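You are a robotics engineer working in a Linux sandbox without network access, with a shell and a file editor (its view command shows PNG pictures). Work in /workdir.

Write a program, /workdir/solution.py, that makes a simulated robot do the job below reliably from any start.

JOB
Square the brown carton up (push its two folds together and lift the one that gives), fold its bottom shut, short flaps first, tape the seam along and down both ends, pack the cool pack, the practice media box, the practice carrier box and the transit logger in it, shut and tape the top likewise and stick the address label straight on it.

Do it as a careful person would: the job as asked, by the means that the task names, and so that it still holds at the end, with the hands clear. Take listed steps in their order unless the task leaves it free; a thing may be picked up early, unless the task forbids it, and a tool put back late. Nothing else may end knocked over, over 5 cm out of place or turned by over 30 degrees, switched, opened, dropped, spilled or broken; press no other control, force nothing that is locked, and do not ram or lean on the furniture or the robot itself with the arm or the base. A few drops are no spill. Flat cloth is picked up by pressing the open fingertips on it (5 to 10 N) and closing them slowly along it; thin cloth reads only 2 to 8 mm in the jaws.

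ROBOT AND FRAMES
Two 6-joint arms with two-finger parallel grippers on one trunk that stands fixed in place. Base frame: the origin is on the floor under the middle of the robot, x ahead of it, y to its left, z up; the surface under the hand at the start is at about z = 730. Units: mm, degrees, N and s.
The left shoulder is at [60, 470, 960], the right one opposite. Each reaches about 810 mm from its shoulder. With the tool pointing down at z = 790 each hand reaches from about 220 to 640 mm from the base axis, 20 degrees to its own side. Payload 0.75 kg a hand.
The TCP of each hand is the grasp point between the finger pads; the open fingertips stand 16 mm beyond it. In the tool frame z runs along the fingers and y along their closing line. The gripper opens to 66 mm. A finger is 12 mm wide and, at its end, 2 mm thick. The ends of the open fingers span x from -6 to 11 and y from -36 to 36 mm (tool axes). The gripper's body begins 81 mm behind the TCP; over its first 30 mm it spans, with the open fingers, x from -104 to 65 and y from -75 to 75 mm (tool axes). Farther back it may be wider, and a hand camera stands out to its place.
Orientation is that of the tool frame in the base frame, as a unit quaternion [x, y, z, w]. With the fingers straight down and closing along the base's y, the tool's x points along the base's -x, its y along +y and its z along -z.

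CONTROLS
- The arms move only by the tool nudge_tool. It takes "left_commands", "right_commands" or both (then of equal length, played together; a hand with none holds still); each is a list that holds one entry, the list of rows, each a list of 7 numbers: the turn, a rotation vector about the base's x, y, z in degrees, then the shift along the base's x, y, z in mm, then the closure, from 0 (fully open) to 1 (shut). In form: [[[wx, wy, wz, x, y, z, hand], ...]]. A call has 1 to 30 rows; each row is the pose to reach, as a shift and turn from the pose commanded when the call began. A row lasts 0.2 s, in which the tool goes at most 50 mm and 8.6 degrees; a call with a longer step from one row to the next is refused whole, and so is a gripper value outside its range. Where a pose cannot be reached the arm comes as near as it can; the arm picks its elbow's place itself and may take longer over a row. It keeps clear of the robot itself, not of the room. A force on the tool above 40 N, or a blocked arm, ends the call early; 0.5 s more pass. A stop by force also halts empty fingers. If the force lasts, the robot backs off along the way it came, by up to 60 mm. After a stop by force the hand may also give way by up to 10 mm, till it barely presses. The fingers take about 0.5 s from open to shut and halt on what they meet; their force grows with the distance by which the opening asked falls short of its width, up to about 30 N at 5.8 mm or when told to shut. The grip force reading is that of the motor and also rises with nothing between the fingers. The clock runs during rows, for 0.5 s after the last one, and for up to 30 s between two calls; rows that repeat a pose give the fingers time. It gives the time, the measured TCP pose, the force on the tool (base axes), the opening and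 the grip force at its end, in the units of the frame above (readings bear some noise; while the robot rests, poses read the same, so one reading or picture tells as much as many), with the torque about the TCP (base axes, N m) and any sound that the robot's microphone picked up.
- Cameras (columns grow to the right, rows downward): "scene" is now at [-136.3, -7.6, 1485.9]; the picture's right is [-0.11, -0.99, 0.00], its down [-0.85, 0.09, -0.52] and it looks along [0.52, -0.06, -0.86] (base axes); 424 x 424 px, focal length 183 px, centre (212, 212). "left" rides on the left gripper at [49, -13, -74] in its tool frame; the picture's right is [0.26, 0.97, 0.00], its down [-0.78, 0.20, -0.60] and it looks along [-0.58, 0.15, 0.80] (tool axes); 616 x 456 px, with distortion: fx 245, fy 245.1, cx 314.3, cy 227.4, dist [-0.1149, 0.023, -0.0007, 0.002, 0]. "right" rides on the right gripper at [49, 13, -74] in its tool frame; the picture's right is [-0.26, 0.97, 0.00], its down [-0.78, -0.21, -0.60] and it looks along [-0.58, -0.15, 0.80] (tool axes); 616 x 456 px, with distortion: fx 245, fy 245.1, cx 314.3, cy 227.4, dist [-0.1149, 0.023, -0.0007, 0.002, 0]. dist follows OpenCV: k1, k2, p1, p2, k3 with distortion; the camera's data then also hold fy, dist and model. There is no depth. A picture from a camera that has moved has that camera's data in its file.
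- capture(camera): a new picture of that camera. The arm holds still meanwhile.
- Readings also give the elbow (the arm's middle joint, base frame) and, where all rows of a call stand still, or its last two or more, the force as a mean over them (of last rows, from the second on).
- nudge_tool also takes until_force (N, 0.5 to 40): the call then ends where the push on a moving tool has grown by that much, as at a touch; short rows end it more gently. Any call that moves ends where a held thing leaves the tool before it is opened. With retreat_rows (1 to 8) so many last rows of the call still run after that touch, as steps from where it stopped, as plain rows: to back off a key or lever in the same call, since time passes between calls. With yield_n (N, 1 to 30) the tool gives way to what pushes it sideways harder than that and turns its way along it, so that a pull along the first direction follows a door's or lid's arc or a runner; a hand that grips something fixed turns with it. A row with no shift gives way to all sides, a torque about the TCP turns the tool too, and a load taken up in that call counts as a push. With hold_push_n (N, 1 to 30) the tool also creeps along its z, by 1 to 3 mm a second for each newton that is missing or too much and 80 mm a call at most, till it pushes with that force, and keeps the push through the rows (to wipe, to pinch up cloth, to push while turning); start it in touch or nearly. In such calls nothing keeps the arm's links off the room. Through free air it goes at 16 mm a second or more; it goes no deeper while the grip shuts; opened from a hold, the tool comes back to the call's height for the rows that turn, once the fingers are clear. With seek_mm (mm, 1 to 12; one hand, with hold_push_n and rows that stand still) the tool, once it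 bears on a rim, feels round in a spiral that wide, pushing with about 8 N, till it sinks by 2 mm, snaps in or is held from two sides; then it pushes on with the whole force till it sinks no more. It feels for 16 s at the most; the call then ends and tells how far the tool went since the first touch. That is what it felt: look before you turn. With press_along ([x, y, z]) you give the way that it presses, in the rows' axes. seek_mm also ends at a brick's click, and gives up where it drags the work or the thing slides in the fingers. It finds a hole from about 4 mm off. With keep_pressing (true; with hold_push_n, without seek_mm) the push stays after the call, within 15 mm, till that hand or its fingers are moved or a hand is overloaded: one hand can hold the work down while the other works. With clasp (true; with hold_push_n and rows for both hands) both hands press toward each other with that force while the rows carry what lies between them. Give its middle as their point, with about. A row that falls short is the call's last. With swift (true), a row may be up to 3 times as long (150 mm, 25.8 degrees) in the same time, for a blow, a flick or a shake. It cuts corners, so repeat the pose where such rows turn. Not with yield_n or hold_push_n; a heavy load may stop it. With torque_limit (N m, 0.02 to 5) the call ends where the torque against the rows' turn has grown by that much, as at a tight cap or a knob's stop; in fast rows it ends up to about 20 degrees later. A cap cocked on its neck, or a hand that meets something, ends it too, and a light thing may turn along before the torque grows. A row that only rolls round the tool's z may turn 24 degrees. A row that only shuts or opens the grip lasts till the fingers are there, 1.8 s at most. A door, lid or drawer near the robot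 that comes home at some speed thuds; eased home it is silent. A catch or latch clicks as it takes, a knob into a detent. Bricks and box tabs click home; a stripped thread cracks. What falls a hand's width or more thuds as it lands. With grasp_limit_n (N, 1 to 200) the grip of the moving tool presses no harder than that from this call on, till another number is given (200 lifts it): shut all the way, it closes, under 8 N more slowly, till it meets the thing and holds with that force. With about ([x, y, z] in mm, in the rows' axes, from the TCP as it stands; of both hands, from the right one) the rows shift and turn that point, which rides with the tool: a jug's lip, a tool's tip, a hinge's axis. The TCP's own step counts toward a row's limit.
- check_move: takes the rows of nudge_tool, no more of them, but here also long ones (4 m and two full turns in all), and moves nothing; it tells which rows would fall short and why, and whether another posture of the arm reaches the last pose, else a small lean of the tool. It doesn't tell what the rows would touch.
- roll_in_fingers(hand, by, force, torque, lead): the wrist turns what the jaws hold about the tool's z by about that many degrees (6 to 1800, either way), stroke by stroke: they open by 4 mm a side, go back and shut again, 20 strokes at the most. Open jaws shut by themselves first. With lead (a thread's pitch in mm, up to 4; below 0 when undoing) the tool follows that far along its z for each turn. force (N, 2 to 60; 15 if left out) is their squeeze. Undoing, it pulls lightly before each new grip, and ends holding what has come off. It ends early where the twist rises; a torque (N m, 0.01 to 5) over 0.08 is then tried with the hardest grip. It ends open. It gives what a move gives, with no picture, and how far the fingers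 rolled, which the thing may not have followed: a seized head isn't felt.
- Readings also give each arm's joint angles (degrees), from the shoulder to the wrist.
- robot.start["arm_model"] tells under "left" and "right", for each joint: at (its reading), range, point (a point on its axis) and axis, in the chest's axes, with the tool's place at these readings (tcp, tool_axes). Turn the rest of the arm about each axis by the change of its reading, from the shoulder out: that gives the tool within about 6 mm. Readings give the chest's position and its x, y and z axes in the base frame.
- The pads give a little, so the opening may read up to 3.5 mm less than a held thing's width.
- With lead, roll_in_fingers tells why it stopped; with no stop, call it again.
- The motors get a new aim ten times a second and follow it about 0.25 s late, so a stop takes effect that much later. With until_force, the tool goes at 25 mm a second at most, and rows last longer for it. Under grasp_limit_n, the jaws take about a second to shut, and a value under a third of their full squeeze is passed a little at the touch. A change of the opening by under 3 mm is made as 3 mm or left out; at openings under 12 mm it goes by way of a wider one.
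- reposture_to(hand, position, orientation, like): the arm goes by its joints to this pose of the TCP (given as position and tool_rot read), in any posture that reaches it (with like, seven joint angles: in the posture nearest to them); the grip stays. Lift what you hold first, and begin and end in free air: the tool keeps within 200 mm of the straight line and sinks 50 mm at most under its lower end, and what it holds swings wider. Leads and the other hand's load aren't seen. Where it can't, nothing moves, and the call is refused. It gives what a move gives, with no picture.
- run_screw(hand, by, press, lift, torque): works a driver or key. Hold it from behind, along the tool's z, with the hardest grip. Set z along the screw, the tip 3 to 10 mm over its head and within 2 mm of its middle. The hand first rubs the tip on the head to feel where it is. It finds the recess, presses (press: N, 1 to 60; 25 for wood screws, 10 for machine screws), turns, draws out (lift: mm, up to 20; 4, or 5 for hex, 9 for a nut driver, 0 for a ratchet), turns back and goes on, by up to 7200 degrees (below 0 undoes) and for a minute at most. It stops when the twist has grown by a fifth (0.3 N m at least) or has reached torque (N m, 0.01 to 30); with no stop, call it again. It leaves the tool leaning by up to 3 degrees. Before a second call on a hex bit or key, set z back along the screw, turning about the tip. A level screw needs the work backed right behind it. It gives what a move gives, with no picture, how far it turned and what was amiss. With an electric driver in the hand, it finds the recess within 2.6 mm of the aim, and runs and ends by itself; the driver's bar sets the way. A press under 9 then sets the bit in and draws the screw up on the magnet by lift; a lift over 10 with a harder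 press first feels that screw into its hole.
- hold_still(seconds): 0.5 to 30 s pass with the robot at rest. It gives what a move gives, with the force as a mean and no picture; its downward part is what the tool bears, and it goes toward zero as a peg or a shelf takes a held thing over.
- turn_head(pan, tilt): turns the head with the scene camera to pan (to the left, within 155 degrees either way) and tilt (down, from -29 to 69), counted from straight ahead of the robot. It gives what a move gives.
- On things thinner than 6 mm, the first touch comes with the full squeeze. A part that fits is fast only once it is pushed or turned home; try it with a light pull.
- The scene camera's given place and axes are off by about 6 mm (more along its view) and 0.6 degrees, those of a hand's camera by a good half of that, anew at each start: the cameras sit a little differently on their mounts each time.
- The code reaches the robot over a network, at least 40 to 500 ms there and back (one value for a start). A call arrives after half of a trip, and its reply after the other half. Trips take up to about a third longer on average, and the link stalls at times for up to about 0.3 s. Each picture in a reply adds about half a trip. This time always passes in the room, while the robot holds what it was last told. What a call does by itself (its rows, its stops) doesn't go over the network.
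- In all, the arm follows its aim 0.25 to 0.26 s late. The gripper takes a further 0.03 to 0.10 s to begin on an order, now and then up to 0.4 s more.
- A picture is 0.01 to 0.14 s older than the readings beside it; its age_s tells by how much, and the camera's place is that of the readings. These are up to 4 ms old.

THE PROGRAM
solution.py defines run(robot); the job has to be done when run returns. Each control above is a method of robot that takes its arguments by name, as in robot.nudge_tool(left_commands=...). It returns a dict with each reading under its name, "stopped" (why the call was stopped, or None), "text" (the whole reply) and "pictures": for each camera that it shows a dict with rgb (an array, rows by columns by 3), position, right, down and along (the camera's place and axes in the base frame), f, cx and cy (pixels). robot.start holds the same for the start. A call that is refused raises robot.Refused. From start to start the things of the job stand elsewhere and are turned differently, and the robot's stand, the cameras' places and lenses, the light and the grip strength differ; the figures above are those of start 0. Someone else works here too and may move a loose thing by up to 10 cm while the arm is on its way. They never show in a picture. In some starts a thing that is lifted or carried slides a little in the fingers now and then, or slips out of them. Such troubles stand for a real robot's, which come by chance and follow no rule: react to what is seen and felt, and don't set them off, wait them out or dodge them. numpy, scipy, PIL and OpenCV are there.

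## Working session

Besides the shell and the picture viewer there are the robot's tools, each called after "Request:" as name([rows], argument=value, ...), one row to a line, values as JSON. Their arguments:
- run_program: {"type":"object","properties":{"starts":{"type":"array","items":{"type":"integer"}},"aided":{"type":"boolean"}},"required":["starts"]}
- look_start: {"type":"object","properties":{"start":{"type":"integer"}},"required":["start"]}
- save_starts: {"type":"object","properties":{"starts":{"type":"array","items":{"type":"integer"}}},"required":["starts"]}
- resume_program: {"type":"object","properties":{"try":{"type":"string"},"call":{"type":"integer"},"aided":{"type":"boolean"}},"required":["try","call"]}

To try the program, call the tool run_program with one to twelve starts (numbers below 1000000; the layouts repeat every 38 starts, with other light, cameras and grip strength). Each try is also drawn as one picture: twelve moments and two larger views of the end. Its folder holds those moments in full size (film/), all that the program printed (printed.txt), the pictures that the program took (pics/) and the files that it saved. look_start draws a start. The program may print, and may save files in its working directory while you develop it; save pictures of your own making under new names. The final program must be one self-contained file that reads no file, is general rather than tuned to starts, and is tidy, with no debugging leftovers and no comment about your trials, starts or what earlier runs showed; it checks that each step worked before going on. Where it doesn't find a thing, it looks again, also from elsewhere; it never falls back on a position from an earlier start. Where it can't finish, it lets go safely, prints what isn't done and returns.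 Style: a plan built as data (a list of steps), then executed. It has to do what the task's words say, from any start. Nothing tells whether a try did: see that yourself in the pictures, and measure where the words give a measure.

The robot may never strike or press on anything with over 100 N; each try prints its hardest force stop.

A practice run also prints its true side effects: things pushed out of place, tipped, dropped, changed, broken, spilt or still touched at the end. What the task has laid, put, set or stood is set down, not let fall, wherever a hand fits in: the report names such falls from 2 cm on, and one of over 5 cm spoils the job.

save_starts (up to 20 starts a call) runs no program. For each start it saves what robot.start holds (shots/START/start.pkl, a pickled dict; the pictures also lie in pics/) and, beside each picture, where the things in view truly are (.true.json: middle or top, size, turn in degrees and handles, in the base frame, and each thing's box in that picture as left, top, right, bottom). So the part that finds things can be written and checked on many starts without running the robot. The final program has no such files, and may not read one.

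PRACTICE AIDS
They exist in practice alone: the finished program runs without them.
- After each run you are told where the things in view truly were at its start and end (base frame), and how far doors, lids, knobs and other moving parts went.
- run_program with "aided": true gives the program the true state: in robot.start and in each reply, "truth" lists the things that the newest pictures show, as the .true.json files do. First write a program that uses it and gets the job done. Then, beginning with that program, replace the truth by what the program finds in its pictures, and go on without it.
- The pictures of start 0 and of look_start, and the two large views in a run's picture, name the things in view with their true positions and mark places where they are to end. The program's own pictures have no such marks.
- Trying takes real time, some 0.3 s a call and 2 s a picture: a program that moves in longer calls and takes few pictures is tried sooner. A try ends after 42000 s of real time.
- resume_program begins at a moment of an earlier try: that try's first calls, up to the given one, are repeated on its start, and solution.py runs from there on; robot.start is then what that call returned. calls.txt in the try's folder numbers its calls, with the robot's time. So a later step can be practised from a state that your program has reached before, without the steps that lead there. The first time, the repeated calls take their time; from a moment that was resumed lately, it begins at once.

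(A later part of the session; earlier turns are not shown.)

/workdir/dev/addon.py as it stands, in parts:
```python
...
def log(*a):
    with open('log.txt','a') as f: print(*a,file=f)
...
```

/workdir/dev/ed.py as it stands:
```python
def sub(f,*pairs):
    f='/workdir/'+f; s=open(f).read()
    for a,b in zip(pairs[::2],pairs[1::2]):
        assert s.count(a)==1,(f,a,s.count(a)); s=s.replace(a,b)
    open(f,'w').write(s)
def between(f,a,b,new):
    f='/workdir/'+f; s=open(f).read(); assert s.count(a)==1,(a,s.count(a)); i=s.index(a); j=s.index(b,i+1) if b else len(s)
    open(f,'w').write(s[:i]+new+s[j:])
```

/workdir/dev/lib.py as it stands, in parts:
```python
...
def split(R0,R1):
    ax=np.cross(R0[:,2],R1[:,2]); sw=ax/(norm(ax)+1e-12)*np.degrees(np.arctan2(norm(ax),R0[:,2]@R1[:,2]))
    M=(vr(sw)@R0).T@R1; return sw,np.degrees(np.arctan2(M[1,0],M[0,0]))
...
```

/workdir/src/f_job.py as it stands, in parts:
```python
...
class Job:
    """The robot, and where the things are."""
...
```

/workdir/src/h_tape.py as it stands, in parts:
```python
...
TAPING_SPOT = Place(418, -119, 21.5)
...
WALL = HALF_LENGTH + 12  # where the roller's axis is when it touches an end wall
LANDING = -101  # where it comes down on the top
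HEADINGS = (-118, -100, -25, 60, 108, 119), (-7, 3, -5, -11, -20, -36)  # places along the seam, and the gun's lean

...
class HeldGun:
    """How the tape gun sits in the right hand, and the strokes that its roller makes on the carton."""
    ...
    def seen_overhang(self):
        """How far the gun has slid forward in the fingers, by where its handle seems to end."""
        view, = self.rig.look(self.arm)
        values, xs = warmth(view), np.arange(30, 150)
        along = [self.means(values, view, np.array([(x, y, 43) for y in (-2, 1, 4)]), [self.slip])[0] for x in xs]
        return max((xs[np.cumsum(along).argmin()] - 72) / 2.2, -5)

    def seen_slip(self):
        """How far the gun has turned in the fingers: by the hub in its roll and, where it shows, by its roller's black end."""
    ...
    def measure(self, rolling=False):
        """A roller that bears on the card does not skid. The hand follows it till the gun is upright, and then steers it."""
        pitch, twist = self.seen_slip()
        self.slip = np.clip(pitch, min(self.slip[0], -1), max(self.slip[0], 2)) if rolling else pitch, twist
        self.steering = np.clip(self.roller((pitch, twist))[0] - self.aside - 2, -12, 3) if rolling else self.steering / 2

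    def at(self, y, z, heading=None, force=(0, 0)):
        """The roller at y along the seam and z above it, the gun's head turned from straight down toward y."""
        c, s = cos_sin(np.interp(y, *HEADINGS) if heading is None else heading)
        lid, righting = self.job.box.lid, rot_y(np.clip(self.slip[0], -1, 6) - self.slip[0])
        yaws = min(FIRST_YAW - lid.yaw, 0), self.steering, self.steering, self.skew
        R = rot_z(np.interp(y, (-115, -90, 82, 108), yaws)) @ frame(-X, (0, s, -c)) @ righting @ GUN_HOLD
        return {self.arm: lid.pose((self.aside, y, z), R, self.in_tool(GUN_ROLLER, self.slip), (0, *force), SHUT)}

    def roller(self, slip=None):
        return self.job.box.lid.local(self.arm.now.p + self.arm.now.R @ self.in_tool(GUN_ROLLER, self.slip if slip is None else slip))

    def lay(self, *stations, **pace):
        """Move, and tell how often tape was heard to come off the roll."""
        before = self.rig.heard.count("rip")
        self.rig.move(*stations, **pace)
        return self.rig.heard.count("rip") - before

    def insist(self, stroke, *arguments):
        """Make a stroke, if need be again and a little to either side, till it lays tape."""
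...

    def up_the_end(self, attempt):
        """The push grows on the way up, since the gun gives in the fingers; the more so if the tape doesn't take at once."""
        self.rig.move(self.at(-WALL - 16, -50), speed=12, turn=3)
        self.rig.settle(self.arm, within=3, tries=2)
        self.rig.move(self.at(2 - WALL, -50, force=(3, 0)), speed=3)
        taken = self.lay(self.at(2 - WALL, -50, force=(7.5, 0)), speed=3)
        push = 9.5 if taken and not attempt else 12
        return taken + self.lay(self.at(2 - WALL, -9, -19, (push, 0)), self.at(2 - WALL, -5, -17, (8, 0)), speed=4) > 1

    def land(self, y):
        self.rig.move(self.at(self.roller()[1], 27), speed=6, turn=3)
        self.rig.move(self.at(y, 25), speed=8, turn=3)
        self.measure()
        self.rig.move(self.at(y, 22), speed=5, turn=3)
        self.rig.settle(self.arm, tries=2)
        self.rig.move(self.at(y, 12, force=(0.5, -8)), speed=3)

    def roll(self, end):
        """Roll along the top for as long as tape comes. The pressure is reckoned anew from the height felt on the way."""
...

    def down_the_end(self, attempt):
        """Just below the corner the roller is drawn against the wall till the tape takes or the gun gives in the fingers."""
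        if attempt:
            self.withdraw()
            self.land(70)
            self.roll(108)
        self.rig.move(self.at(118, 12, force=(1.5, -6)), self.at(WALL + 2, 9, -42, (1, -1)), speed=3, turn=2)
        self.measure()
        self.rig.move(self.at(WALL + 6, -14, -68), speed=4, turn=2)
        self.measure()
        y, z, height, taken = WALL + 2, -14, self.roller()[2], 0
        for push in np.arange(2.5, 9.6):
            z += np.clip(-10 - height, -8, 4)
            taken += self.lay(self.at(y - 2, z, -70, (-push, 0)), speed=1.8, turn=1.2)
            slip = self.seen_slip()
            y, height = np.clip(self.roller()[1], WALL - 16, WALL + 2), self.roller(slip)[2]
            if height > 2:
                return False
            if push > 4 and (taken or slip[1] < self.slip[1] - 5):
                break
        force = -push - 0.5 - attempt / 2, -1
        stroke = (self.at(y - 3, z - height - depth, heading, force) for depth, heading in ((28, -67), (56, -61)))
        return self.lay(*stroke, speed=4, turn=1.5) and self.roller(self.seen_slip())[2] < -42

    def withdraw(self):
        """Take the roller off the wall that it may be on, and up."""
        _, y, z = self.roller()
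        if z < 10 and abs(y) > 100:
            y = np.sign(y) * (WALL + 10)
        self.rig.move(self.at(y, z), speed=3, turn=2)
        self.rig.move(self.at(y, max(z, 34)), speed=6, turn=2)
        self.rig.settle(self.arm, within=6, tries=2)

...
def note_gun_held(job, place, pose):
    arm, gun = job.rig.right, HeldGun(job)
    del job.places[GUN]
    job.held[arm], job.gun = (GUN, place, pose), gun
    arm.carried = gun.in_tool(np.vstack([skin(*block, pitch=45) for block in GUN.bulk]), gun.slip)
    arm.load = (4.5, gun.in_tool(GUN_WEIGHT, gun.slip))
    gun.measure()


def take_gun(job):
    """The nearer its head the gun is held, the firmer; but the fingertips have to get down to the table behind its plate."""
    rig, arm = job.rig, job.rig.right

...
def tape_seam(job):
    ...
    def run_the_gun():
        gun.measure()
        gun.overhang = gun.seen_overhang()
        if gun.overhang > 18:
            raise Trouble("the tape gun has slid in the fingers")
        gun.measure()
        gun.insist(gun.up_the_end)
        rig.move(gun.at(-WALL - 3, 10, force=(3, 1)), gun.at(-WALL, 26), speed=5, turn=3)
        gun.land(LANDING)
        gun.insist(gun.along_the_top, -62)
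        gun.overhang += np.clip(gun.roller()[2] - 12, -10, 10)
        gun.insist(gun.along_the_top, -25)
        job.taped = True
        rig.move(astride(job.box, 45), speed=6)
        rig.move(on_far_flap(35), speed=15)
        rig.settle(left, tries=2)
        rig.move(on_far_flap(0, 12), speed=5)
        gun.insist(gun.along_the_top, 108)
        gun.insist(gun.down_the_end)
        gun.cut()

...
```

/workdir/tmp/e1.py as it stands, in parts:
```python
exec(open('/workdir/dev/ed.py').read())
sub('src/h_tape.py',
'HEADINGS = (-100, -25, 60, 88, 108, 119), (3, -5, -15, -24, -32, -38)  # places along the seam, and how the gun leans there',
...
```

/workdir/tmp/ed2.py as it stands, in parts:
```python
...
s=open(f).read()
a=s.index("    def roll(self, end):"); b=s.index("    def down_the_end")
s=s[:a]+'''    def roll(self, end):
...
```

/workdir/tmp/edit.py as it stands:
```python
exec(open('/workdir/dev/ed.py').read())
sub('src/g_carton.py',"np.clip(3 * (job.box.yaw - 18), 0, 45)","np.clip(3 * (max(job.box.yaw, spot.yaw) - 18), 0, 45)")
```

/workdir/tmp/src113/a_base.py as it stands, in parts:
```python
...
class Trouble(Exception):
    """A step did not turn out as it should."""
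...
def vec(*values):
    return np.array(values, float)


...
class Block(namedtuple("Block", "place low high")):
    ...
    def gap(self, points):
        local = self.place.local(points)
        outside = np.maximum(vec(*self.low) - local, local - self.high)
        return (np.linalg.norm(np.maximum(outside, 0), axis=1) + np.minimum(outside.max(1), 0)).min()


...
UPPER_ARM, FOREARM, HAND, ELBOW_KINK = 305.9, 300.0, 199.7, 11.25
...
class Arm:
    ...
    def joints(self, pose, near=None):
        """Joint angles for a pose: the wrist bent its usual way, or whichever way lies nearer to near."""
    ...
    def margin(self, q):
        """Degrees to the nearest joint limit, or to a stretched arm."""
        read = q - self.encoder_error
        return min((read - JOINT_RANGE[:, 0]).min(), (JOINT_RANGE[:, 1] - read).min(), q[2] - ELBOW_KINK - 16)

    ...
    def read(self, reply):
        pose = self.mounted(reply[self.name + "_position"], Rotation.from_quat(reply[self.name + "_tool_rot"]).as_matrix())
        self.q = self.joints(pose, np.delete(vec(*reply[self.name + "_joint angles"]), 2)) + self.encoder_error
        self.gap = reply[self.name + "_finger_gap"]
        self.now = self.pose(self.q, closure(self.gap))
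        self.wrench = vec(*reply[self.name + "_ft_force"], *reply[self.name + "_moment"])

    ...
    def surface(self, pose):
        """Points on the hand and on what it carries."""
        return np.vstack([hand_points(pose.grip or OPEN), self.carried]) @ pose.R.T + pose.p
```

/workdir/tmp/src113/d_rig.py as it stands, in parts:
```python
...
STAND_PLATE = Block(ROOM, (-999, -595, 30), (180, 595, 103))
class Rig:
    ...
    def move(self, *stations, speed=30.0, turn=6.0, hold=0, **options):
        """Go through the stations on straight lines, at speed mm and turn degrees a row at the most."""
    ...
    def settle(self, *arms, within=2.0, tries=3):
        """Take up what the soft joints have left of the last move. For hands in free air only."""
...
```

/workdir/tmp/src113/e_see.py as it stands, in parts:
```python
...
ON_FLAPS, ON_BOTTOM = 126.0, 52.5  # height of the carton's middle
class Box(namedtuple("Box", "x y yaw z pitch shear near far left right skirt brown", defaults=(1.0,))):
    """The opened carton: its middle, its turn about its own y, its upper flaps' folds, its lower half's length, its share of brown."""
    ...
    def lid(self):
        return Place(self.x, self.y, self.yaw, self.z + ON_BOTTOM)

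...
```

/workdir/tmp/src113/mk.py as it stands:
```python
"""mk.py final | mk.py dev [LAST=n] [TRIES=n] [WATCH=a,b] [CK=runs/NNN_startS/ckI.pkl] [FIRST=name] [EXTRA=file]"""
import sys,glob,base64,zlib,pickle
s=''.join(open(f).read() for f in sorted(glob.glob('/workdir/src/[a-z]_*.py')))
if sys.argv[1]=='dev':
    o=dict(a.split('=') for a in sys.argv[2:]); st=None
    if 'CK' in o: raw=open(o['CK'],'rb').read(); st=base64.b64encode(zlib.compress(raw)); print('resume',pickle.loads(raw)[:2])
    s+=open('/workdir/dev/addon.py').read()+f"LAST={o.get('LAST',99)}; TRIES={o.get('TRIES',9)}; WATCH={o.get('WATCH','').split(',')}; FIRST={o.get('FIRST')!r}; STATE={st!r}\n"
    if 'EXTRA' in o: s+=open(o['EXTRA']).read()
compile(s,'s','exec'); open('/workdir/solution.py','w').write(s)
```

View /workdir/tmp/m.png

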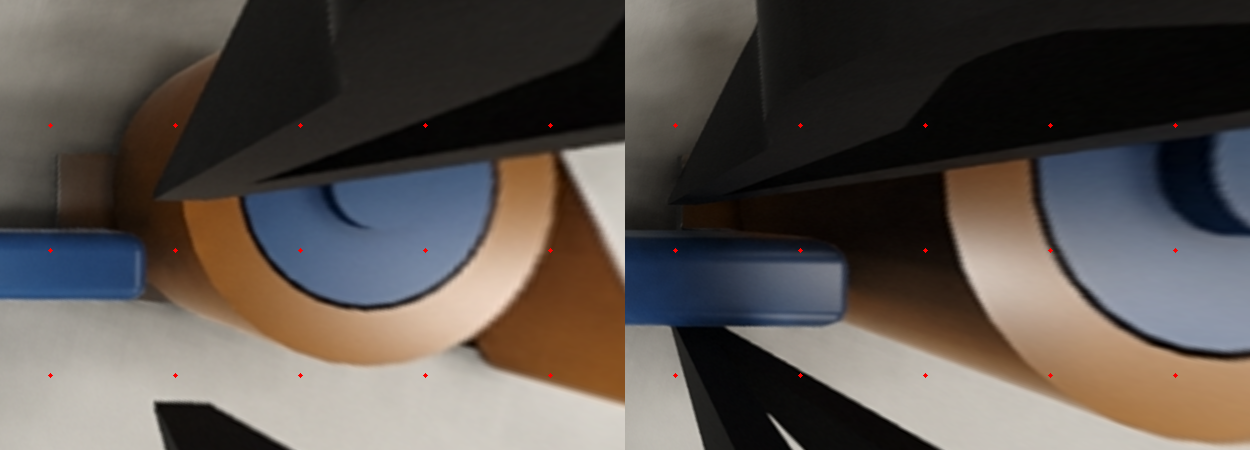

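```bash
cd /workdir
python3 - <<'E'
exec(open('dev/ed.py').read())
f='src/h_tape.py'
sub(f,"(-7, 3, -5, -11, -20, -36)","(-4, 3, -5, -11, -20, -36)",
"""        gun.measure()
        gun.overhang = gun.seen_overhang()
        if gun.overhang > 18:
            raise Trouble("the tape gun has slid in the fingers")
        gun.measure()
        gun.insist(gun.up_the_end)""","        gun.insist(gun.up_the_end)")
between(f,"    def up_the_end(self, attempt):","    def land(self, y):",'''    def up_the_end(self, attempt):
        """The push grows till the tape takes, and further on the way up, since the gun gives in the fingers."""
        if attempt:
            self.withdraw()
        self.measure()
        self.overhang = self.seen_overhang()
        if self.overhang > 20:
            raise Trouble("the tape gun has slid in the fingers")
        self.measure()
        self.rig.move(self.at(-WALL - 16, -50), speed=12, turn=3)
        self.rig.settle(self.arm, within=3, tries=2)
        self.rig.move(self.at(2 - WALL, -50, force=(3, 0)), speed=3)
        for z, push in ((-50, 7.5), (-47, 9), (-44, 10.5), (-41, 12)):
            if self.lay(self.at(2 - WALL, z, force=(push, 0)), speed=3):
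                return self.lay(self.at(2 - WALL, -9, force=(min(push + 2, 13), 0)), self.at(2 - WALL, -5, force=(8, 0)), speed=4)
        return False

''')
between(f,"    def down_the_end(self, attempt):","    def withdraw(self):",'''    def down_the_end(self, attempt):
        """The roller is drawn ever harder against the wall till tape comes, and only then goes a step further down."""
        if attempt:
            self.withdraw()
            self.land(70)
            self.roll(108)
        self.rig.move(self.at(118, 12, force=(1.5, -6)), self.at(WALL + 2, 9, -42, (1, -1)), speed=3, turn=2)
        self.measure()
        self.rig.move(self.at(WALL + 6, -14, -68), speed=4, turn=2)
        self.measure()
        y, z, height = WALL + 2, -14, self.roller()[2]
        aim, push, laid = -9, 2.5, 0
        while push < 11 and -64 < height < 2 and laid > -43:
            z += np.clip(aim - height, -14, 4)
            taken = self.lay(self.at(y - 2, z, -69, (-push, 0)), speed=2.5, turn=1.2)
            y, before, height = np.clip(self.roller()[1], WALL - 16, WALL + 2), height, self.roller(self.seen_slip())[2]
            if taken:
                aim, push, laid = height - 14, max(push + 0.3, 4.5), (before + height) / 2
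            else:
                aim, push = aim - 1, push + 1
        return laid < -35

''')
E
cat dev/dry.py | head -50
```

```text
import inspect as INS
import glob,sys,json,collections
for f in sorted(glob.glob('/workdir/src/[a-z]_*.py')): exec(compile(open(f).read().replace('[1] < 12.5','[1] < -13').replace('missed = lack[2] > 12','missed = False'),f,'exec'))
np.set_printoptions(precision=1,suppress=True,linewidth=200)
def layout(s):
    T={}
    for f in sorted(glob.glob(f'/workdir/shots/{s}/pics/*.true.json')):
        for t in json.load(open(f))['things']: T.setdefault(t['name'],t)
    P=lambda n,d=0:Place(*T[n]['centre'][:2],T[n]['yaw']+d); g=T.get('blue tape gun',dict(handles=[[395,-366]],yaw=5)); t=T['brown carton inside']
    out={i:P(i.name) for i in ITEMS}; out[GUN]=Place(*g['handles'][0][:2],g['yaw']); out[LABEL]=P('address label',90)
    out[FLAT]=Place(*Place(*t['top'][:2],t['yaw']+90).world((45,0,0))[:2],t['yaw']+90); return out
class Dry(Rig):
    def __init__(s):
        s.left,s.right=s.arms=Arm('left'),Arm('right'); s.heard='rip '*30+'snap'
        for a in s.arms:
            a.q=a.joints(camera_at(a,*np.array(LOOKOUTS[a.name][0]),Y*a.side)); a.now=a.pose(a.q,0); a.start_afresh(0); a.aim=a.q; a.gap=20
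    def play(s,track,**k):
        st=[f for f in INS.stack(0)[1:] if '/src/' in f.filename and f.filename[13]>'e' and f.function not in('travel','approach','park','<lambda>')][0]; line=f'{st.function}:{st.lineno}'
        CLOCK[0]+=len(track)*.2+.9
        for row in track:
            pts={a:a.surface(a.pose(a.q,a.now.grip)) for a in s.arms}
            for a,(aim,(q,pose)) in row.items():
                def note(k,v,lim):
                    if v<lim: e=W[line,a.name[0],k]; e[START]=min(e.get(START,999),round(v))
                note('margin',min(a.margin(q),a.margin(aim)),3); note('step',-abs(q-a.q).max(),-16); note('q5',q[4],10); len(a.carried)>20 and st.function in('take_gun','put_gun_back','tape_seam') and a.surface(a.now)[:,2].min()>760 and note('level',100*a.now.R[2,2],-42); note('elbow',q[2],52)
                a.q=q; a.now=a.pose(q,pose.grip); P=pts[a]=a.surface(a.now); n=len(hand_points(0)); body=P[60:n]
                note('plate',STAND_PLATE.gap(P[:n]),24); note('table',TABLE_TOP.gap(body),10); note('leaflet',LEAFLET_ZONE.gap(P),0)
                for t,p in JOB.places.items():
                    if t is not FLAT and not (pose.grip==1 and st.function in('pick','take_gun') and not len(a.carried)): note(t.name.split()[-2],min(b.gap(P) for b in t.blocks(p)),3)
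                if JOB.box and st.function not in('stand_up','turn_over','slide_box','open_up','square_up','fold_short_flaps','fold_far_flap') or JOB.box and 'travel' in [f.function for f in INS.stack(0)[1:3]]:
                    F=JOB.box.faces(); g=np.linspace(0,1,14)[:,None,None]; E=np.concatenate([(F[:,0]*(1-g)+F[:,1]*g)*(1-h)+(F[:,3]*(1-g)+F[:,2]*g)*h for h in np.linspace(0,1,7)]).reshape(-1,3)
                    from scipy.spatial import cKDTree
                    note('box',cKDTree(JOB.box.middle.world(E)).query(P if 'travel' in [f.function for f in INS.stack(0)[1:3]] else body)[0].min(),7)
            note('hands',np.linalg.norm(pts[s.left][::3,None]-pts[s.right][:n:3],axis=2).min(),28)
cmd=Arm.command
Arm.command=lambda s,q,pose:(cmd(s,q,pose)[0],(q,pose))
Job.find=lambda s,t,*a,**k:s.places[t]
def see(s,**k):
    if INS.stack(0)[1].function=='spread_flaps': s.box=s.box._replace(near=-15,far=-15)
    return s.box
Job.see_box=see
Dry.look=lambda s,*a:[]
Box.fitted=lambda s,*a,**k:(JOB.box,1)
HeldGun.measure=check_hold=lambda *a:None
Rig=lambda robot:Dry()
W=collections.defaultdict(dict)
try: exec(open('/workdir/dev/dry_more.py').read())
except FileNotFoundError: pass
for START in eval(sys.argv[1]):
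    JOB=job=Job(None); job.places=layout(START); CLOCK=[0]; choose_spots(job)
```

```bash
cd /workdir && python3 - <<'E'
exec(open('dev/ed.py').read())
sub('src/h_tape.py',"argmin()] - 72) / 2.2","argmin()] + self.overhang - 72) / 2.2")
E
cat dev/dry_more.py | cut -c1-200; python3 dev/dry.py "[3,18]" "1:18" 2>&1 | grep -i "up_the\|down_the\|cut\|withdraw\|land\|Error\|gun" | cut -c1-160
```

```text
import os
d=eval(os.environ.get('D','0,0,0')); TAPING_SPOT=Place(TAPING_SPOT.x+d[0],TAPING_SPOT.y+d[1],TAPING_SPOT.yaw+d[2])

bare_spots=lambda *a:[]

see_label=lambda j:[0,0]
fit=lambda *a,**k:(None,0)

if os.environ.get('LAB'):
    def prep(job): job.box=Box(*TAPING_SPOT[:3],ON_BOTTOM,0,0,90,90,90,90,ON_BOTTOM); [job.places.pop(t) for t in (FLAT,*ITEMS)]
    PLAN[1:-3]=[Step('prep',prep)]
def _m(s,**k): s.slip=(float(os.environ.get('SLIP',0)),0)
HeldGun.measure=_m
HeldGun.seen_slip=lambda s:(s.slip[0],-5)
HeldGun.lay=lambda s,*a,**k:s.rig.move(*a,**k) or True
if os.environ.get('DBG'):
    _r=Dry.route
    def route(s,arm,end,ob):
        w=_r(s,arm,end,ob)
        if len(arm.carried)>20:
            print(); print([np.round(q) for q in w])
            for q in np.linspace(w[0],w[-1],8): P=arm.surface(arm.pose(q)); print(np.round(arm.pose(q).p),round(np.degrees(np.arccos(-arm.pose(q).R[2,2])))+4,[round(b.gap(P)) for b in [STAND_PLATE,TAB
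        return w
    Dry.route=route
HeldGun.seen_overhang=lambda s:3
_at=HeldGun.roller
take_gun:225 r tape 3:1 18:1 n2
take_gun:226 r tape 3:1 18:1 n2
take_gun:230 r level 3:-44 18:-44 n2
take_gun:231 r level 18:-56 3:-52 n2
down_the_end:155 r elbow 3:51 18:51 n2
put_gun_back:245 r level 18:-56 3:-53 n2
put_gun_back:245 r margin 3:2 n1
put_gun_back:247 r level 3:-44 18:-44 n2
down_the_end:161 r plate 3:19 18:19 n2
cut:181 r plate 3:21 18:21 n2
take_gun:225 r box 18:5 n1
take_gun:226 r box 18:6 n1
take_gun:227 r box 18:6 n1
take_gun:230 r box 18:6 n1
```

```bash
cd /workdir && sed -n 1,135p src/g_carton.py
```

```text
# ---------------------------------------------------------------- opening the flat carton

def sliding_way(job):
    """Places through which the flat carton gets to its spot without brushing the tape gun."""
    start = job.places[FLAT]
    gun = job.places[GUN].world(np.vstack([disc(124, 27, 5, 53)[0], skin((-62, 0, 5), (70, 11, 5))]))
    way = [start]
    for share in np.linspace(0, 1, 7)[1:]:
        place = start.toward(job.flat_spot, share)
        while FLAT.blocks(place)[0].gap(gun) < 8:
            place = place._replace(y=place.y + 3)
        way.append(place)
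    return way


def slide_flat(job):
    rig = job.rig

    def hands(place, start, z, press=0.0, drag=0.0):
        station = {}
        for arm, along in zip(rig.arms, (78, -130)):
            spot = (np.clip(0.5 * (390 - start.world((0, along, 0))[0]), -35, 50), along, z)
            x, y, _ = max((end.world(spot) - arm.shoulder for end in (start, job.flat_spot)), key=norm)
            R = rot_z(bearing(y, x) - start.yaw / 2) @ rot_y(-np.clip((np.hypot(x, y) - 535) / 3.5, 6, 28)) @ DOWN
            onward = unit(job.flat_spot.world(spot) - start.world(spot)) @ place.R
            station[arm] = place.tip(spot, R, onward * drag - Z * press)
        return station

    for _ in range(4):
        clear_room(job)
        start = job.approach(FLAT, lambda place: hands(place, place, 85))
        if start.distance(job.flat_spot) < 16:
            return
        way = sliding_way(job)
        rig.move(hands(start, start, 28), speed=20)
        rig.move(hands(start, start, 10, 4), speed=6)
        rig.move(*(hands(place, start, 10, 4, 3) for place in way), speed=9, turn=2.5)
        rig.move(hands(way[-1], start, 85), speed=15)
        job.places[FLAT] = way[-1]
        job.find(FLAT, *rig.arms)
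    raise Trouble("the flat carton does not follow the fingers")


def buckle(job):
    """Push the folds together and lift the right one. Gives the carton's place and where the folds' fingers stood."""
    rig, (left, right) = job.rig, job.rig.arms

    def hands(flat, left_tip, right_tip, left_force=ZERO, right_force=ZERO):
        return {left: flat.tip(left_tip, sideways(left, 22), left_force), right: flat.tip(right_tip, sideways(right, 0), right_force)}

    def tips():
        return [flat.local(arm.now.tip) * (0, 1, 1) for arm in rig.arms]

    flat = job.approach(FLAT, *(lambda flat, z=z: hands(flat, (0, 126, z), (0, -280, z)) for z in (85, 22)))
    if flat.distance(job.flat_spot) > 25:
        raise Trouble("the flat carton is off its spot")
    rig.move(hands(flat, (0, 126, 0), (0, -280, -3), (0, 0, -5)), speed=5)
    pin, heel = tips()
    if max(pin[2], heel[2]) > 7:
        raise Trouble("a finger came down on the carton")
    rig.move(hands(flat, pin, heel + Z * 4, (0, 0, -8)))
    heel[1] = pin[1] - 388

    def squeeze(push, lift=0, press=0):
        return hands(flat, pin, heel + (0, lift ** 2 / 500, lift), (0, -0.7 * push, -10), (0, push, -press))

    rig.move(squeeze(3, 4), squeeze(4, press=5), squeeze(8, press=4), speed=3.5)
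    heel = tips()[1]
    push = min(16 + 1.5 * job.attempt, 21)
    rig.move(squeeze(8, 18), speed=3)
    span = np.subtract(*tips())[1]
    rig.move(squeeze(push, 18), speed=4, hold=3)
    rig.move(squeeze(push, 45), squeeze(14, 68), speed=3.5)
    if span - np.subtract(*tips())[1] < 12.5:
        rig.move(squeeze(3, 4), hands(flat, pin + (0, 5, 15), heel + (0, -12, 15)), speed=8)
        raise Trouble("neither fold gave")
    return flat, pin, heel


def open_up(job):
    """Raise the fold that has given till the carton stays open."""
    rig, (left, right) = job.rig, job.rig.arms

    def fold(angle, push=0.0, off=ZERO):
        c, s = cos_sin(angle)
        return {right: flat.tip(heel + (0, 150 * (1 - c), 150 * s - angle / 10) + off, sideways(right, 0), Y * push)}

    if not job.box:
        slide_flat(job)
        flat, pin, heel = buckle(job)
        del job.places[FLAT]
        job.box = Box(*flat.world((0, pin[1] - 195, 0))[:2], flat.yaw, 0, -90, -64, 0, 0, 0, 0, ON_FLAPS).resting()
        rig.move({left: flat.tip(pin, sideways(left, 28), (0, -1, -5)), **fold(38, 2)}, speed=8)
        rig.move(*(fold(angle, 1) for angle in (45, 56, 67, 80, 67, 56, 45)), speed=12)
        rig.move({left: flat.tip(pin + (0, 15, 40), sideways(left, 28)), **fold(45, off=(0, -45, 15))}, speed=12)
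    job.box, agreement = job.box.fitted(rig.look("scene", *rig.arms), shear=8)
    if job.box.shear < -74 or agreement < 0.85:
        job.box, job.places[FLAT] = None, job.flat_spot
        raise Trouble("the carton has stayed flat")


def square_up(job):
    """Bend the lying carton as far past square as it goes, for it springs back.

    The right hand pushes its upper corner against the left hand at its lower one. Before that has to make way,
    the right hand bears down, so that the table holds the carton.
    """
    rig, (left, right) = job.rig, job.rig.arms

    def base(box):
        return Place(*box.middle.world(-Y * HALF_WIDTH * cos_sin(box.shear)[1])[:2], box.yaw)

    def pin(box, off=ZERO, press=0.0):
        return {left: base(box).tip(vec(0, 127, 4) + off, sideways(left, 37), -press * vec(0, 0.2, 1))}

    def corner(box, angle, off=ZERO, force=ZERO):
        c, s = cos_sin(angle)
        return {right: base(box).tip(vec(0, -105 - 146 * c, 150 * s - 12) + off, rot_x(21) @ DOWN, force, finger=-1)}

    def leaning(box, y, shear):
        return box._replace(**Place(*base(box).world(Y * y)[:2], box.yaw)._asdict(), shear=shear).resting()

    def squat(box):
        return max(box.shear + 82, job.slant)

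    def hands(out, up):
        return lambda box: {**pin(box, (0, out / 3, up + 20)), **corner(box, squat(box), (0, -out, up))}

    if job.attempt and abs(job.see_box(shear=8).shear) < 20:
        return
    if abs(base(job.box).y - job.flat_spot.y) > 110:
        raise Trouble("the carton has slid too near the other things")
    box = job.approach(None, hands(40, 50), hands(21, 0), shear=8)
```

```bash
cd /workdir && cat > tmp/lw.py <<'E'
import sys; sys.argv=['x','[]','1:2']
exec(open('/workdir/dev/dry.py').read())
JOB=job=Job(None); job.places={}
for d in ((0,0,0),(-8,0,0),(-8,8,2),(8,8,-2),(10,-6,1),(2,2,3),(18,2,-1)):
    job.box=Box(*(vec(*TAPING_SPOT[:3])+d),ON_BOTTOM,0,0,90,90,90,90,ON_BOTTOM)
    g=HeldGun(job); a=g.arm; out=[]
    for h in (-69,-66,-63):
        row=[]
        for z in (-14,-30,-45,-58):
            P=g.at(WALL-4,z,h)[a]; q=a.joints(P); row.append('%d/%d'%(STAND_PLATE.gap(a.surface(P)),q[2]-ELBOW_KINK))
        out.append(f'{h}: '+' '.join(row))
    P=g.at(-WALL-16,-50)[a]; q=a.joints(P); P2=g.at(-150,70)[a]
    print(d,'skew',g.skew,' | '.join(out),'first margin %d %d'%(a.margin(q),a.margin(a.joints(P2))))
S=a.surface(g.at(WALL-4,-58,-69)[a]); print(S[np.argmin([STAND_PLATE.gap(s[None]) for s in S])])
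E
python3 tmp/lw.py; grep -h SHORT runs/11[346]_start*/log.txt | cut -c1-150 | sed -E 's/[0-9]+/N/g' | sort | uniq -c | sort -rn | head -5
```

```text
(0, 0, 0) skew 1 -69: 33/45 23/44 13/43 0/42 | -66: 40/47 30/47 21/46 8/45 | -63: 45/50 37/50 28/49 15/48 first margin 7 12
(-8, 0, 0) skew 1 -69: 27/45 17/45 11/44 0/43 | -66: 33/48 24/47 15/47 8/46 | -63: 38/50 30/50 22/49 15/49 first margin 8 13
(-8, 8, 2) skew 0 -69: 22/45 11/44 4/43 0/42 | -66: 28/47 19/47 10/46 5/45 | -63: 34/50 25/49 17/49 10/48 first margin 9 16
(8, 8, -2) skew 5 -69: 38/44 28/43 13/42 0/41 | -66: 45/46 36/46 21/45 8/44 | -63: 52/49 43/48 28/48 15/47 first margin 9 15
(10, -6, 1) skew 0 -69: 39/47 28/47 13/46 0/45 | -66: 46/50 36/49 21/49 8/48 | -63: 52/52 43/52 28/51 15/51 first margin 4 8
(2, 2, 3) skew 0 -69: 26/49 16/49 9/48 0/47 | -66: 33/52 23/51 14/51 8/50 | -63: 39/54 30/54 21/53 14/53 first margin 7 12
(18, 2, -1) skew 3 -69: 44/44 28/43 13/43 1/42 | -66: 52/47 36/46 21/45 8/45 | -63: 60/49 44/49 29/48 16/48 first margin 5 9
[154.4  60.9 834. ]
      4   SHORT N right hand arm can: row N (row N: joint N at its end (N is at the shoulder); short by N.N mm and N.N degrees)
```

```bash
cd /workdir && python3 - <<'E'
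exec(open('dev/ed.py').read())
sub('src/h_tape.py',"""            taken = self.lay(self.at(y - 2, z, -69, (-push, 0)), speed=2.5, turn=1.2)
""","""            heading = np.interp(self.job.box.lid.z + z, (48, 82), (-60, -69))  # the hand has to stay above the robot's stand
            taken = self.lay(self.at(y - 2, z, heading, (-push, 0)), speed=2.5, turn=1.2)
""","return laid < -35","return laid < -37")
E
grep -n "def lid" -A4 src/e_see.py; python3 dev/dry.py "[3]" "1:18" 2>&1 | grep -i "up_the\|down_the\|cut\|withdraw\|land\|Error" | cut -c1-160; python3 src/mk.py dev TRIES=3
```

```text
276:    def lid(self):
277-        return Place(self.x, self.y, self.yaw, self.z + ON_BOTTOM)
278-
279-    def resting(self):
280-        """No flap stays bent far outward. Lying on its side, the carton is the lower the more it is out of square."""
down_the_end:155 r elbow 3:51 n1
```

```bash
cd /workdir && cat src/mk.py && sed -n '/def down_the_end/,/def withdraw/p' src/h_tape.py && python3 src/mk.py dev TRIES=5 && wc solution.py && ls runs | tail -2
```

```text
"""mk.py final | mk.py dev [LAST=n] [TRIES=n] [WATCH=a,b] [CK=runs/NNN_startS/ckI.pkl] [FIRST=name] [EXTRA=file]"""
import sys,glob,base64,zlib,pickle
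s=''.join(open(f).read() for f in sorted(glob.glob('/workdir/src/[a-z]_*.py')))
if sys.argv[1]=='dev':
    o=dict(a.split('=') for a in sys.argv[2:]); st=None
    if 'CK' in o: raw=open(o['CK'],'rb').read(); st=base64.b64encode(zlib.compress(raw)); print('resume',pickle.loads(raw)[:2])
    s+=open('/workdir/dev/addon.py').read()+f"LAST={o.get('LAST',99)}; TRIES={o.get('TRIES',9)}; WATCH={o.get('WATCH','').split(',')}; FIRST={o.get('FIRST')!r}; STATE={st!r}\n"
    if 'EXTRA' in o: s+=open(o['EXTRA']).read()
compile(s,'s','exec'); open('/workdir/solution.py','w').write(s)
    def down_the_end(self, attempt):
        """The roller is drawn ever harder against the wall till tape comes, and only then goes a step further down."""
        if attempt:
            self.withdraw()
            self.land(70)
            self.roll(108)
        self.rig.move(self.at(118, 12, force=(1.5, -6)), self.at(WALL + 2, 9, -42, (1, -1)), speed=3, turn=2)
        self.measure()
        self.rig.move(self.at(WALL + 6, -14, -68), speed=4, turn=2)
        self.measure()
        y, z, height = WALL + 2, -14, self.roller()[2]
        aim, push, laid = -9, 2.5, 0
        while push < 11 and -64 < height < 2 and laid > -43:
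            z += np.clip(aim - height, -14, 4)
            heading = np.interp(self.job.box.lid.z + z, (48, 82), (-60, -69))  # the hand has to stay above the robot's stand
            taken = self.lay(self.at(y - 2, z, heading, (-push, 0)), speed=2.5, turn=1.2)
            y, before, height = np.clip(self.roller()[1], WALL - 16, WALL + 2), height, self.roller(self.seen_slip())[2]
            if taken:
                aim, push, laid = height - 14, max(push + 0.3, 4.5), (before + height) / 2
            else:
                aim, push = aim - 1, push + 1
        return laid < -37

    def withdraw(self):
  2305  13280 110742 solution.py
116_start169
116_start56
```

```bash
cd /workdir && python3 - <<'E'
import re,glob
for f in sorted(sum([glob.glob(f'/workdir/runs/{r}_start*/log.txt') for r in (108,109,113,114,115,116)],[])):
    T=open(f).read(); T=T[T.index('== 1'):T.index('== 3') if '== 3' in T else None]
    m=[l[3:28] for l in T.split('\n') if l.startswith('!!')]
    if m: print(f.split('/')[3],m)
E
ls -d runs/1{08,09,13,14,15,16}_start* | wc -l; grep "buckle\|^!!" runs/116_start169/log.txt | cut -c1-130 | tail -22; grep "buckle\|^!!" runs/116_start168/log.txt | cut -c1-130 | tail -19
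```

```text
108_start115 ['neither fold gave', 'neither fold gave']
108_start118 ['neither fold gave']
108_start78 ['neither fold gave']
113_start167 ['stopped in row 1 (left ha']
113_start168 ['neither fold gave']
113_start56 ['the carton has stayed fla']
114_start153 ['neither fold gave']
114_start156 ['neither fold gave', 'the carton has stayed fla']
114_start157 ['the carton has stayed fla']
114_start160 ['the carton has stayed fla']
114_start167 ['stopped in row 1 (left ha']
115_start119 ['stopped in row 5 (left ha']
115_start122 ['stopped in row 5 (left ha']
116_start168 ['neither fold gave']
116_start169 ['neither fold gave', 'neither fold gave']
60
106 153 t buckle:1258 l[0 126 83]e[0 0 -2] r[-2 -279 85]e[-2 1 0]  
110 156 m buckle:1258 l[-1 128 20]e[-1 2 -2] r[-1 -281 21]e[-1 -1 -1]  
115 159 s buckle:1258 l[0 123 21]e[0 0 -1] r[-1 -284 21]e[-1 -1 -1]  
116 161 m buckle:1261 l[-1 126 5]e[-1 0 5]g64F[-5 7 21] r[1 -282 4]e[1 -2 7]g63F[-16 -9 29]  
117 162 m buckle:1265 l[-2 127 5]e[-2 1 0] r[-1 -283 5]e[-1 0 -3]  
118 165 m buckle:1271 l[-1 126 5]e[-1 0 0] r[1 -262 6]e[1 0 2]  
119 168 m buckle:1274 l[-2 126 5]e[-2 0 0] r[2 -261 23]e[2 0 0]  
120 170 m buckle:1276 l[-1 127 5]e[-1 0 0] r[6 -261 25]e[6 0 1]  
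121 174 m buckle:1277 l[-1 127 5]e[-1 0 0] r[4 -253 76]e[4 -1 2]  
122 177 m buckle:1279 l[-1 134 17]e[-1 3 -3] r[2 -274 19]e[2 -1 -2]  
!! neither fold gave
131 197 t buckle:1258 l[0 125 83]e[0 -1 -2] r[1 -281 85]e[1 -1 0]  
135 200 m buckle:1258 l[1 126 23]e[1 0 1] r[1 -281 23]e[1 -1 1]  
139 202 s buckle:1258 l[0 124 22]e[1 0 0] r[-1 -283 21]e[0 -1 -1]  
140 204 m buckle:1261 l[-1 128 5]e[-1 2 5]g63F[-10 10 26] r[2 -280 3]e[2 0 6]g63F[-14 -6 25]  
141 205 m buckle:1265 l[-3 129 5]e[-3 1 0] r[1 -280 6]e[1 0 -1]  
142 208 m buckle:1271 l[-1 129 5]e[-1 1 0] r[2 -259 4]e[2 1 1]  
143 211 m buckle:1274 l[-1 129 5]e[-1 1 0] r[1 -258 21]e[1 0 -1]  
144 213 m buckle:1276 l[-1 129 5]e[-1 1 0]F[-7 20 11] r[2 -258 21]e[2 0 -1]  
145 216 m buckle:1277 l[0 129 5]e[0 1 0] r[5 -252 73]e[5 -2 1]  
146 220 m buckle:1279 l[0 136 18]e[0 3 -2] r[-2 -272 16]e[-2 -1 -3]  
!! neither fold gave
68 90 m buckle:1258 l[-1 128 21]e[-1 2 -1] r[-2 -281 21]e[-2 -1 -1]  
72 91 s buckle:1258 l[0 125 21]e[0 1 -1] r[1 -282 21]e[0 0 -1]  
73 93 m buckle:1261 l[-2 127 2]e[-2 1 2]F[-7 7 22] r[2 -281 2]e[2 -1 5]F[-8 -4 20]  
74 94 m buckle:1265 l[-2 128 2]e[-2 1 0]F[-9 6 24] r[1 -281 8]e[1 0 2]  
75 97 m buckle:1271 l[-1 127 2]e[-1 0 0]F[-7 12 18] r[0 -261 2]e[0 0 0]  
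76 100 m buckle:1274 l[-1 127 2]e[-1 0 0]F[-8 12 17] r[2 -261 20]e[2 0 -1]  
77 101 m buckle:1276 l[0 128 2]e[0 1 0] r[3 -260 21]e[3 1 0]  
78 105 m buckle:1277 l[1 129 2]e[1 1 0] r[5 -254 73]e[5 -2 2]  
79 108 m buckle:1279 l[-1 133 15]e[-1 1 -2] r[0 -275 16]e[0 -1 -1]  
!! neither fold gave
88 128 t buckle:1258 l[0 126 83]e[0 0 -2] r[-3 -281 84]e[-3 -1 -1]  
92 131 m buckle:1258 l[0 129 22]e[0 3 0] r[-1 -281 21]e[-1 -1 -1]  
97 134 s buckle:1258 l[0 123 20]e[0 0 -2] r[1 -284 22]e[1 0 0]  
98 136 m buckle:1261 l[-1 126 2]e[-1 0 2] r[2 -280 2]e[2 0 5]  
99 136 m buckle:1265 l[-2 126 2]e[-2 0 0] r[2 -279 8]e[2 1 2]  
100 140 m buckle:1271 l[-1 126 2]e[-1 0 0] r[2 -262 3]e[2 0 1]  
101 142 m buckle:1274 l[-1 126 2]e[-1 0 0] r[3 -262 22]e[3 0 2]  
102 144 m buckle:1276 l[1 126 2]e[1 0 0] r[5 -262 23]e[5 0 2]  
103 148 m buckle:1277 l[3 126 2]e[3 0 0] r[4 -244 76]e[4 9 6]  
```

```bash
cd /workdir && cat src/i_label.py; sed -n '/^== 18/,$p' runs/114_start157/log.txt | grep -v "^[0-9]* [0-9]* [ts] " | cut -c1-150 | tail -32
```

```text
# ---------------------------------------------------------------- the label

LABEL_SPOT = vec(-6, 0, 0)  # on the carton's top
PINCH = vec(-49.5, 22, 0)  # where the fingertips hold the label
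HANG = vec(24, -40, 72)  # where they are, from there, when the drooping label's lowest corner touches down
LABEL_SWING = 3  # degrees by which it turns as it is laid down
FEEDER_TOP = 76
PINCHES = (-85, 55), (-95, 55), (-105, 55), (-105, 61), (-115, 61), (-125, 65)  # the hand's heading and pitch, best first


def pinching(label, heading, back=0.0, up=0.0, grip=SHUT, pitch=42):
    """The right hand at the label's corner, one finger above it and one below."""
    return label.tip(PINCH + Z * up - rot_z(heading) @ X * back, frame(rot_z(heading) @ rot_y(pitch) @ X, -X), grip=grip)


def hanging(label, heading, share, up=9.0):
    """The hand on its way to lay the label down, with so much of that way still to go."""
    return pinching(label, heading, 0, up).shifted(label.R @ (HANG * (share ** 2, share ** 2, share)))


def pressing(arm, label, x=110, z=70, force=0.0):
    return {arm: label.tip((x, 0, z), rot_z(-115) @ sideways(arm, 52), -Z * force, SHUT)}


def label_spot(box):
    return Place(*box.lid.world(LABEL_SPOT)[:2], box.yaw + 90, box.lid.z)


def see_label(job):
    """How far the label's lengthwise and its crosswise lines are turned against the carton. They agree if it lies flat."""
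    view, = job.rig.look(job.rig.left)
    x, y = np.meshgrid(np.arange(-68, 68, 0.5), np.arange(-85, 85, 0.5))
    top = job.box.lid.world(np.dstack([x, y, 0 * x]))
    paper = sample(evidence(view, "brown"), view, top) < -0.5
    if paper.sum() / 4 < 1500:
        raise Trouble("the address label is not on the carton")
    slope_y, slope_x = np.gradient(cv2.GaussianBlur(sample(channels(view)[2], view, top), (0, 0), 2))
    directions, weights = bearing(slope_y, slope_x) % 180, slope_x ** 2 + slope_y ** 2
    votes = np.histogram(directions, 180, (0, 180), weights=weights)[0]
    turns = np.arange(-40, 40)
    smooth = sum(np.roll(votes, by) * (6 - abs(by)) for by in range(-5, 6))
    return [turns[smooth[turns + square].argmax()] + 0.5 for square in (0, 90)]


def take_label(job):
    rig, arm = job.rig, job.rig.right

    def hand(place, pinch, aside, up, grip=closure(31)):
        pose = pinching(raised(place, FEEDER_TOP), pinch[0], 0, up, grip, pinch[1])
        return {arm: pose.shifted(place.R @ (-0.15, 1, 0) * aside)}

    def best_pinch(place):
        return max(PINCHES, key=lambda pinch: min(STAND_PLATE.gap(arm.surface(hand(place, pinch, 27, 0)[arm])), 31))

    place = job.approach(LABEL, lambda place: hand(place, (best_pinch(place)[0], 62), -10, 115, OPEN))
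    pinch = best_pinch(place)
    rig.move(hand(place, pinch, 27, 45), hand(place, pinch, 27, 22), speed=14)
    rig.settle(arm)
    rig.move(hand(place, pinch, 27, 0), hand(place, pinch, 0, 0), speed=5)
    rig.move(hand(place, pinch, 0, 3, SHUT), hold=5)
    rig.move(hand(place, pinch, 0, 125, SHUT), speed=7)
    if fit(LABEL.model, place[:3], (3, 3, 3), rig.look("scene", arm), pull=40)[1] > LABEL.likeness:
        raise Trouble("the address label has stayed on its feeder")
    job.held[arm] = LABEL, place, pinch[0]
    arm.carried = corners((0, -55, -80), (85, 25, 0)) @ place.R.T @ arm.goal.R + Z * FINGER


def return_label(job):
    """If the label is still in the hand, lay it back on its feeder."""
    rig, arm = job.rig, job.rig.right
    if arm in job.held and job.held[arm][0] is LABEL:
        _, place, heading = job.held.pop(arm)
        feeder = raised(place, FEEDER_TOP)
        way = [{arm: hanging(feeder, heading, share)} for share in np.linspace(1, 0, 9)]
        job.travel({arm: hanging(feeder, heading, 1, 45)}, speed=20, turn=4)
        rig.move(*way, speed=5)
        arm.load, arm.carried = NO_LOAD
        rig.move(*({arm: pinching(feeder, heading, back, up, 0.75)} for back, up in ((0, 14), (45, 18), (45, 120))), speed=6)


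def stick_label(job):
    """The right hand lays the label down; the left one holds it there while the right one lets go."""
    rig, (left, right) = job.rig, job.rig.arms

    def laying(share, up=9.0):
        return {right: hanging(aim, heading, share, up)}

    def leaving(back, up):
        return {right: pinching(aim, heading, back, up, 0.75)}

    if right not in job.held:
        take_label(job)
    heading = job.held[right][2]
    for _ in range(3):
        spot = label_spot(job.see_box())
        aim = spot._replace(yaw=spot.yaw - LABEL_SWING)
        job.travel({**laying(1, 45), **pressing(left, spot)}, speed=20, turn=4)
        if label_spot(job.box.fitted(rig.look("scene"))[0]).distance(spot) < 14:
            break
        job.park(left, right)
    rig.move(laying(1, 22), speed=8)
    rig.settle(right)
    rig.move(*map(laying, np.linspace(1, 0, 9)), speed=4)
    for _ in range(2):
        lengthwise, crosswise = see_label(job)
        if abs(lengthwise) < 1.5 + abs(lengthwise - crosswise) / 8:
            break
        aim = aim._replace(yaw=aim.yaw - lengthwise)
        rig.move(laying(0.1), laying(0), speed=4, turn=2)
    rig.move(pressing(left, spot, 25, 25), speed=15)
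    rig.move(pressing(left, spot, 25, -2, 9), speed=5, hold=3)
    del job.held[right]
    job.box = job.box._replace(brown=0.7)
    right.load, right.carried = NO_LOAD
    rig.move(leaving(0, 14), hold=2)
    rig.move(leaving(45, 18), speed=4)
    rig.move({**leaving(60, 90), **pressing(left, spot)}, speed=12)
    job.park(right)
    see_label(job)


def smooth_label(job):
    """Press the label on all over."""
    rig, (left, right) = job.rig, job.rig.arms

    def hand(box, x, z, force=0.0):
        return {right: label_spot(box).tip((x, 4, z), rot_z(-90) @ sideways(right, 20), -Z * force, closure(44))}

    box = job.approach(None, lambda box: {**pressing(left, label_spot(box)), **hand(box, -90, 50)})
    for x in (42, 14, -14, -42):
        rig.move(hand(box, x, 15), speed=20)
        rig.move(hand(box, x, -2, 8), speed=7, hold=2)
        rig.move(hand(box, x, 18), speed=10)
    rig.move(hand(box, -90, 50), speed=15)
    job.see_box()
    if abs(np.mean(see_label(job))) > 8:
        raise Trouble("the address label sits askew")
  box [403 -116 20 52] s2 [90 90 90 90] 0.99 T[399 -116 20 52] p-90 r-0 s-2 bt90 ft90 lt90
728 1025 m stick_label:2052 l[-4 111 70]e[2 1 -2]g0 r[11 -25 95]e[0 2 -1]g0  
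733 1034 m stick_label:2054 l[-4 111 70]e[2 1 -2]g0 r[-30 -47 13]e[1 1 2]g0  
  label [-2.5, 9.5]
   true [3 2 4] -2.9 12.0
735 1036 m stick_label:2061 l[-7 27 26]e[-1 2 -1]g0 r[-30 -47 13]e[1 1 2]g0  
736 1039 m stick_label:2062 l[-8 25 1]e[-2 0 1]g0 r[-29 -47 13]e[1 1 2]g0  
737 1040 m stick_label:2066 l[-8 25 1]e[-2 0 1]g0 r[-32 -49 16]e[-1 -1 0]g16  
738 1043 m stick_label:2067 l[-8 25 1]e[-2 0 1]g0 r[-72 -36 22]e[1 -2 2]g16  
739 1046 m stick_label:2068 l[-4 112 70]e[2 2 -2]g0 r[-87 -31 93]e[1 -2 1]g16  
  label [-6.5, -5.5]
   true [2 3 0] -5.9 0.0
== 19 smooth the label down call 742 clock 1050 06:07:30
  box [399 -116 19 52] s2 [90 90 90 90] 1.01 T[400 -116 20 52] p-90 r0 s-2 bt90 ft90 lt90 rt90
747 1058 m smooth_label:2082 l[-5 110 69]e[1 2 -3]g0 r[-11 42 15]e[-1 0 -1]g44  
748 1059 m smooth_label:2083 l[-5 110 69]e[1 2 -3]g0 r[-11 41 0]e[-1 -1 0]g44F[-4 -6 22]  
749 1060 m smooth_label:2084 l[-5 110 69]e[1 2 -3]g0 r[-11 41 17]e[-1 -1 -3]g44  
750 1062 m smooth_label:2082 l[-5 110 69]e[1 2 -3]g0 r[-8 12 16]e[2 -2 -1]g44  
751 1063 m smooth_label:2083 l[-5 110 69]e[1 2 -3]g0 r[-12 10 0]e[-2 -4 0]g44F[-1 -3 23]  
752 1064 m smooth_label:2084 l[-5 110 69]e[1 2 -3]g0 r[-9 10 17]e[1 -4 -3]g44  
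753 1065 m smooth_label:2082 l[-5 110 69]e[1 2 -3]g0 r[-8 -17 15]e[2 -3 -2]g44  
754 1067 m smooth_label:2083 l[-5 110 69]e[1 2 -3]g0 r[-11 -19 0]e[-1 -5 0]g44F[-3 -5 22]  
755 1068 m smooth_label:2084 l[-5 110 69]e[1 2 -3]g0 r[-10 -19 17]e[0 -5 -2]g44  
756 1069 m smooth_label:2082 l[-5 110 69]e[1 2 -3]g0 r[-9 -45 15]e[1 -3 -2]g44  
757 1071 m smooth_label:2083 l[-5 110 69]e[1 2 -3]g0 r[-10 -46 0]e[0 -4 0]g43  
758 1072 m smooth_label:2084 l[-5 110 69]e[1 2 -3]g0 r[-9 -46 17]e[1 -4 -2]g44  
759 1074 m smooth_label:2085 l[-5 110 69]e[1 2 -3]g0 r[-13 -93 48]e[-3 -3 -3]g44  
  box [400 -116 18 52] s2 [90 90 90 90] 1.05 T[400 -116 20 52] p-90 r0 s-2 bt90 ft90 lt90 rt90
  label [-1.5, -4.5]
   true [1 3 0] -4.6 0.0
== 20 take the hands clear call 764 clock 1075 06:08:03
== 21 end call 766 clock 1082 06:08:08
```

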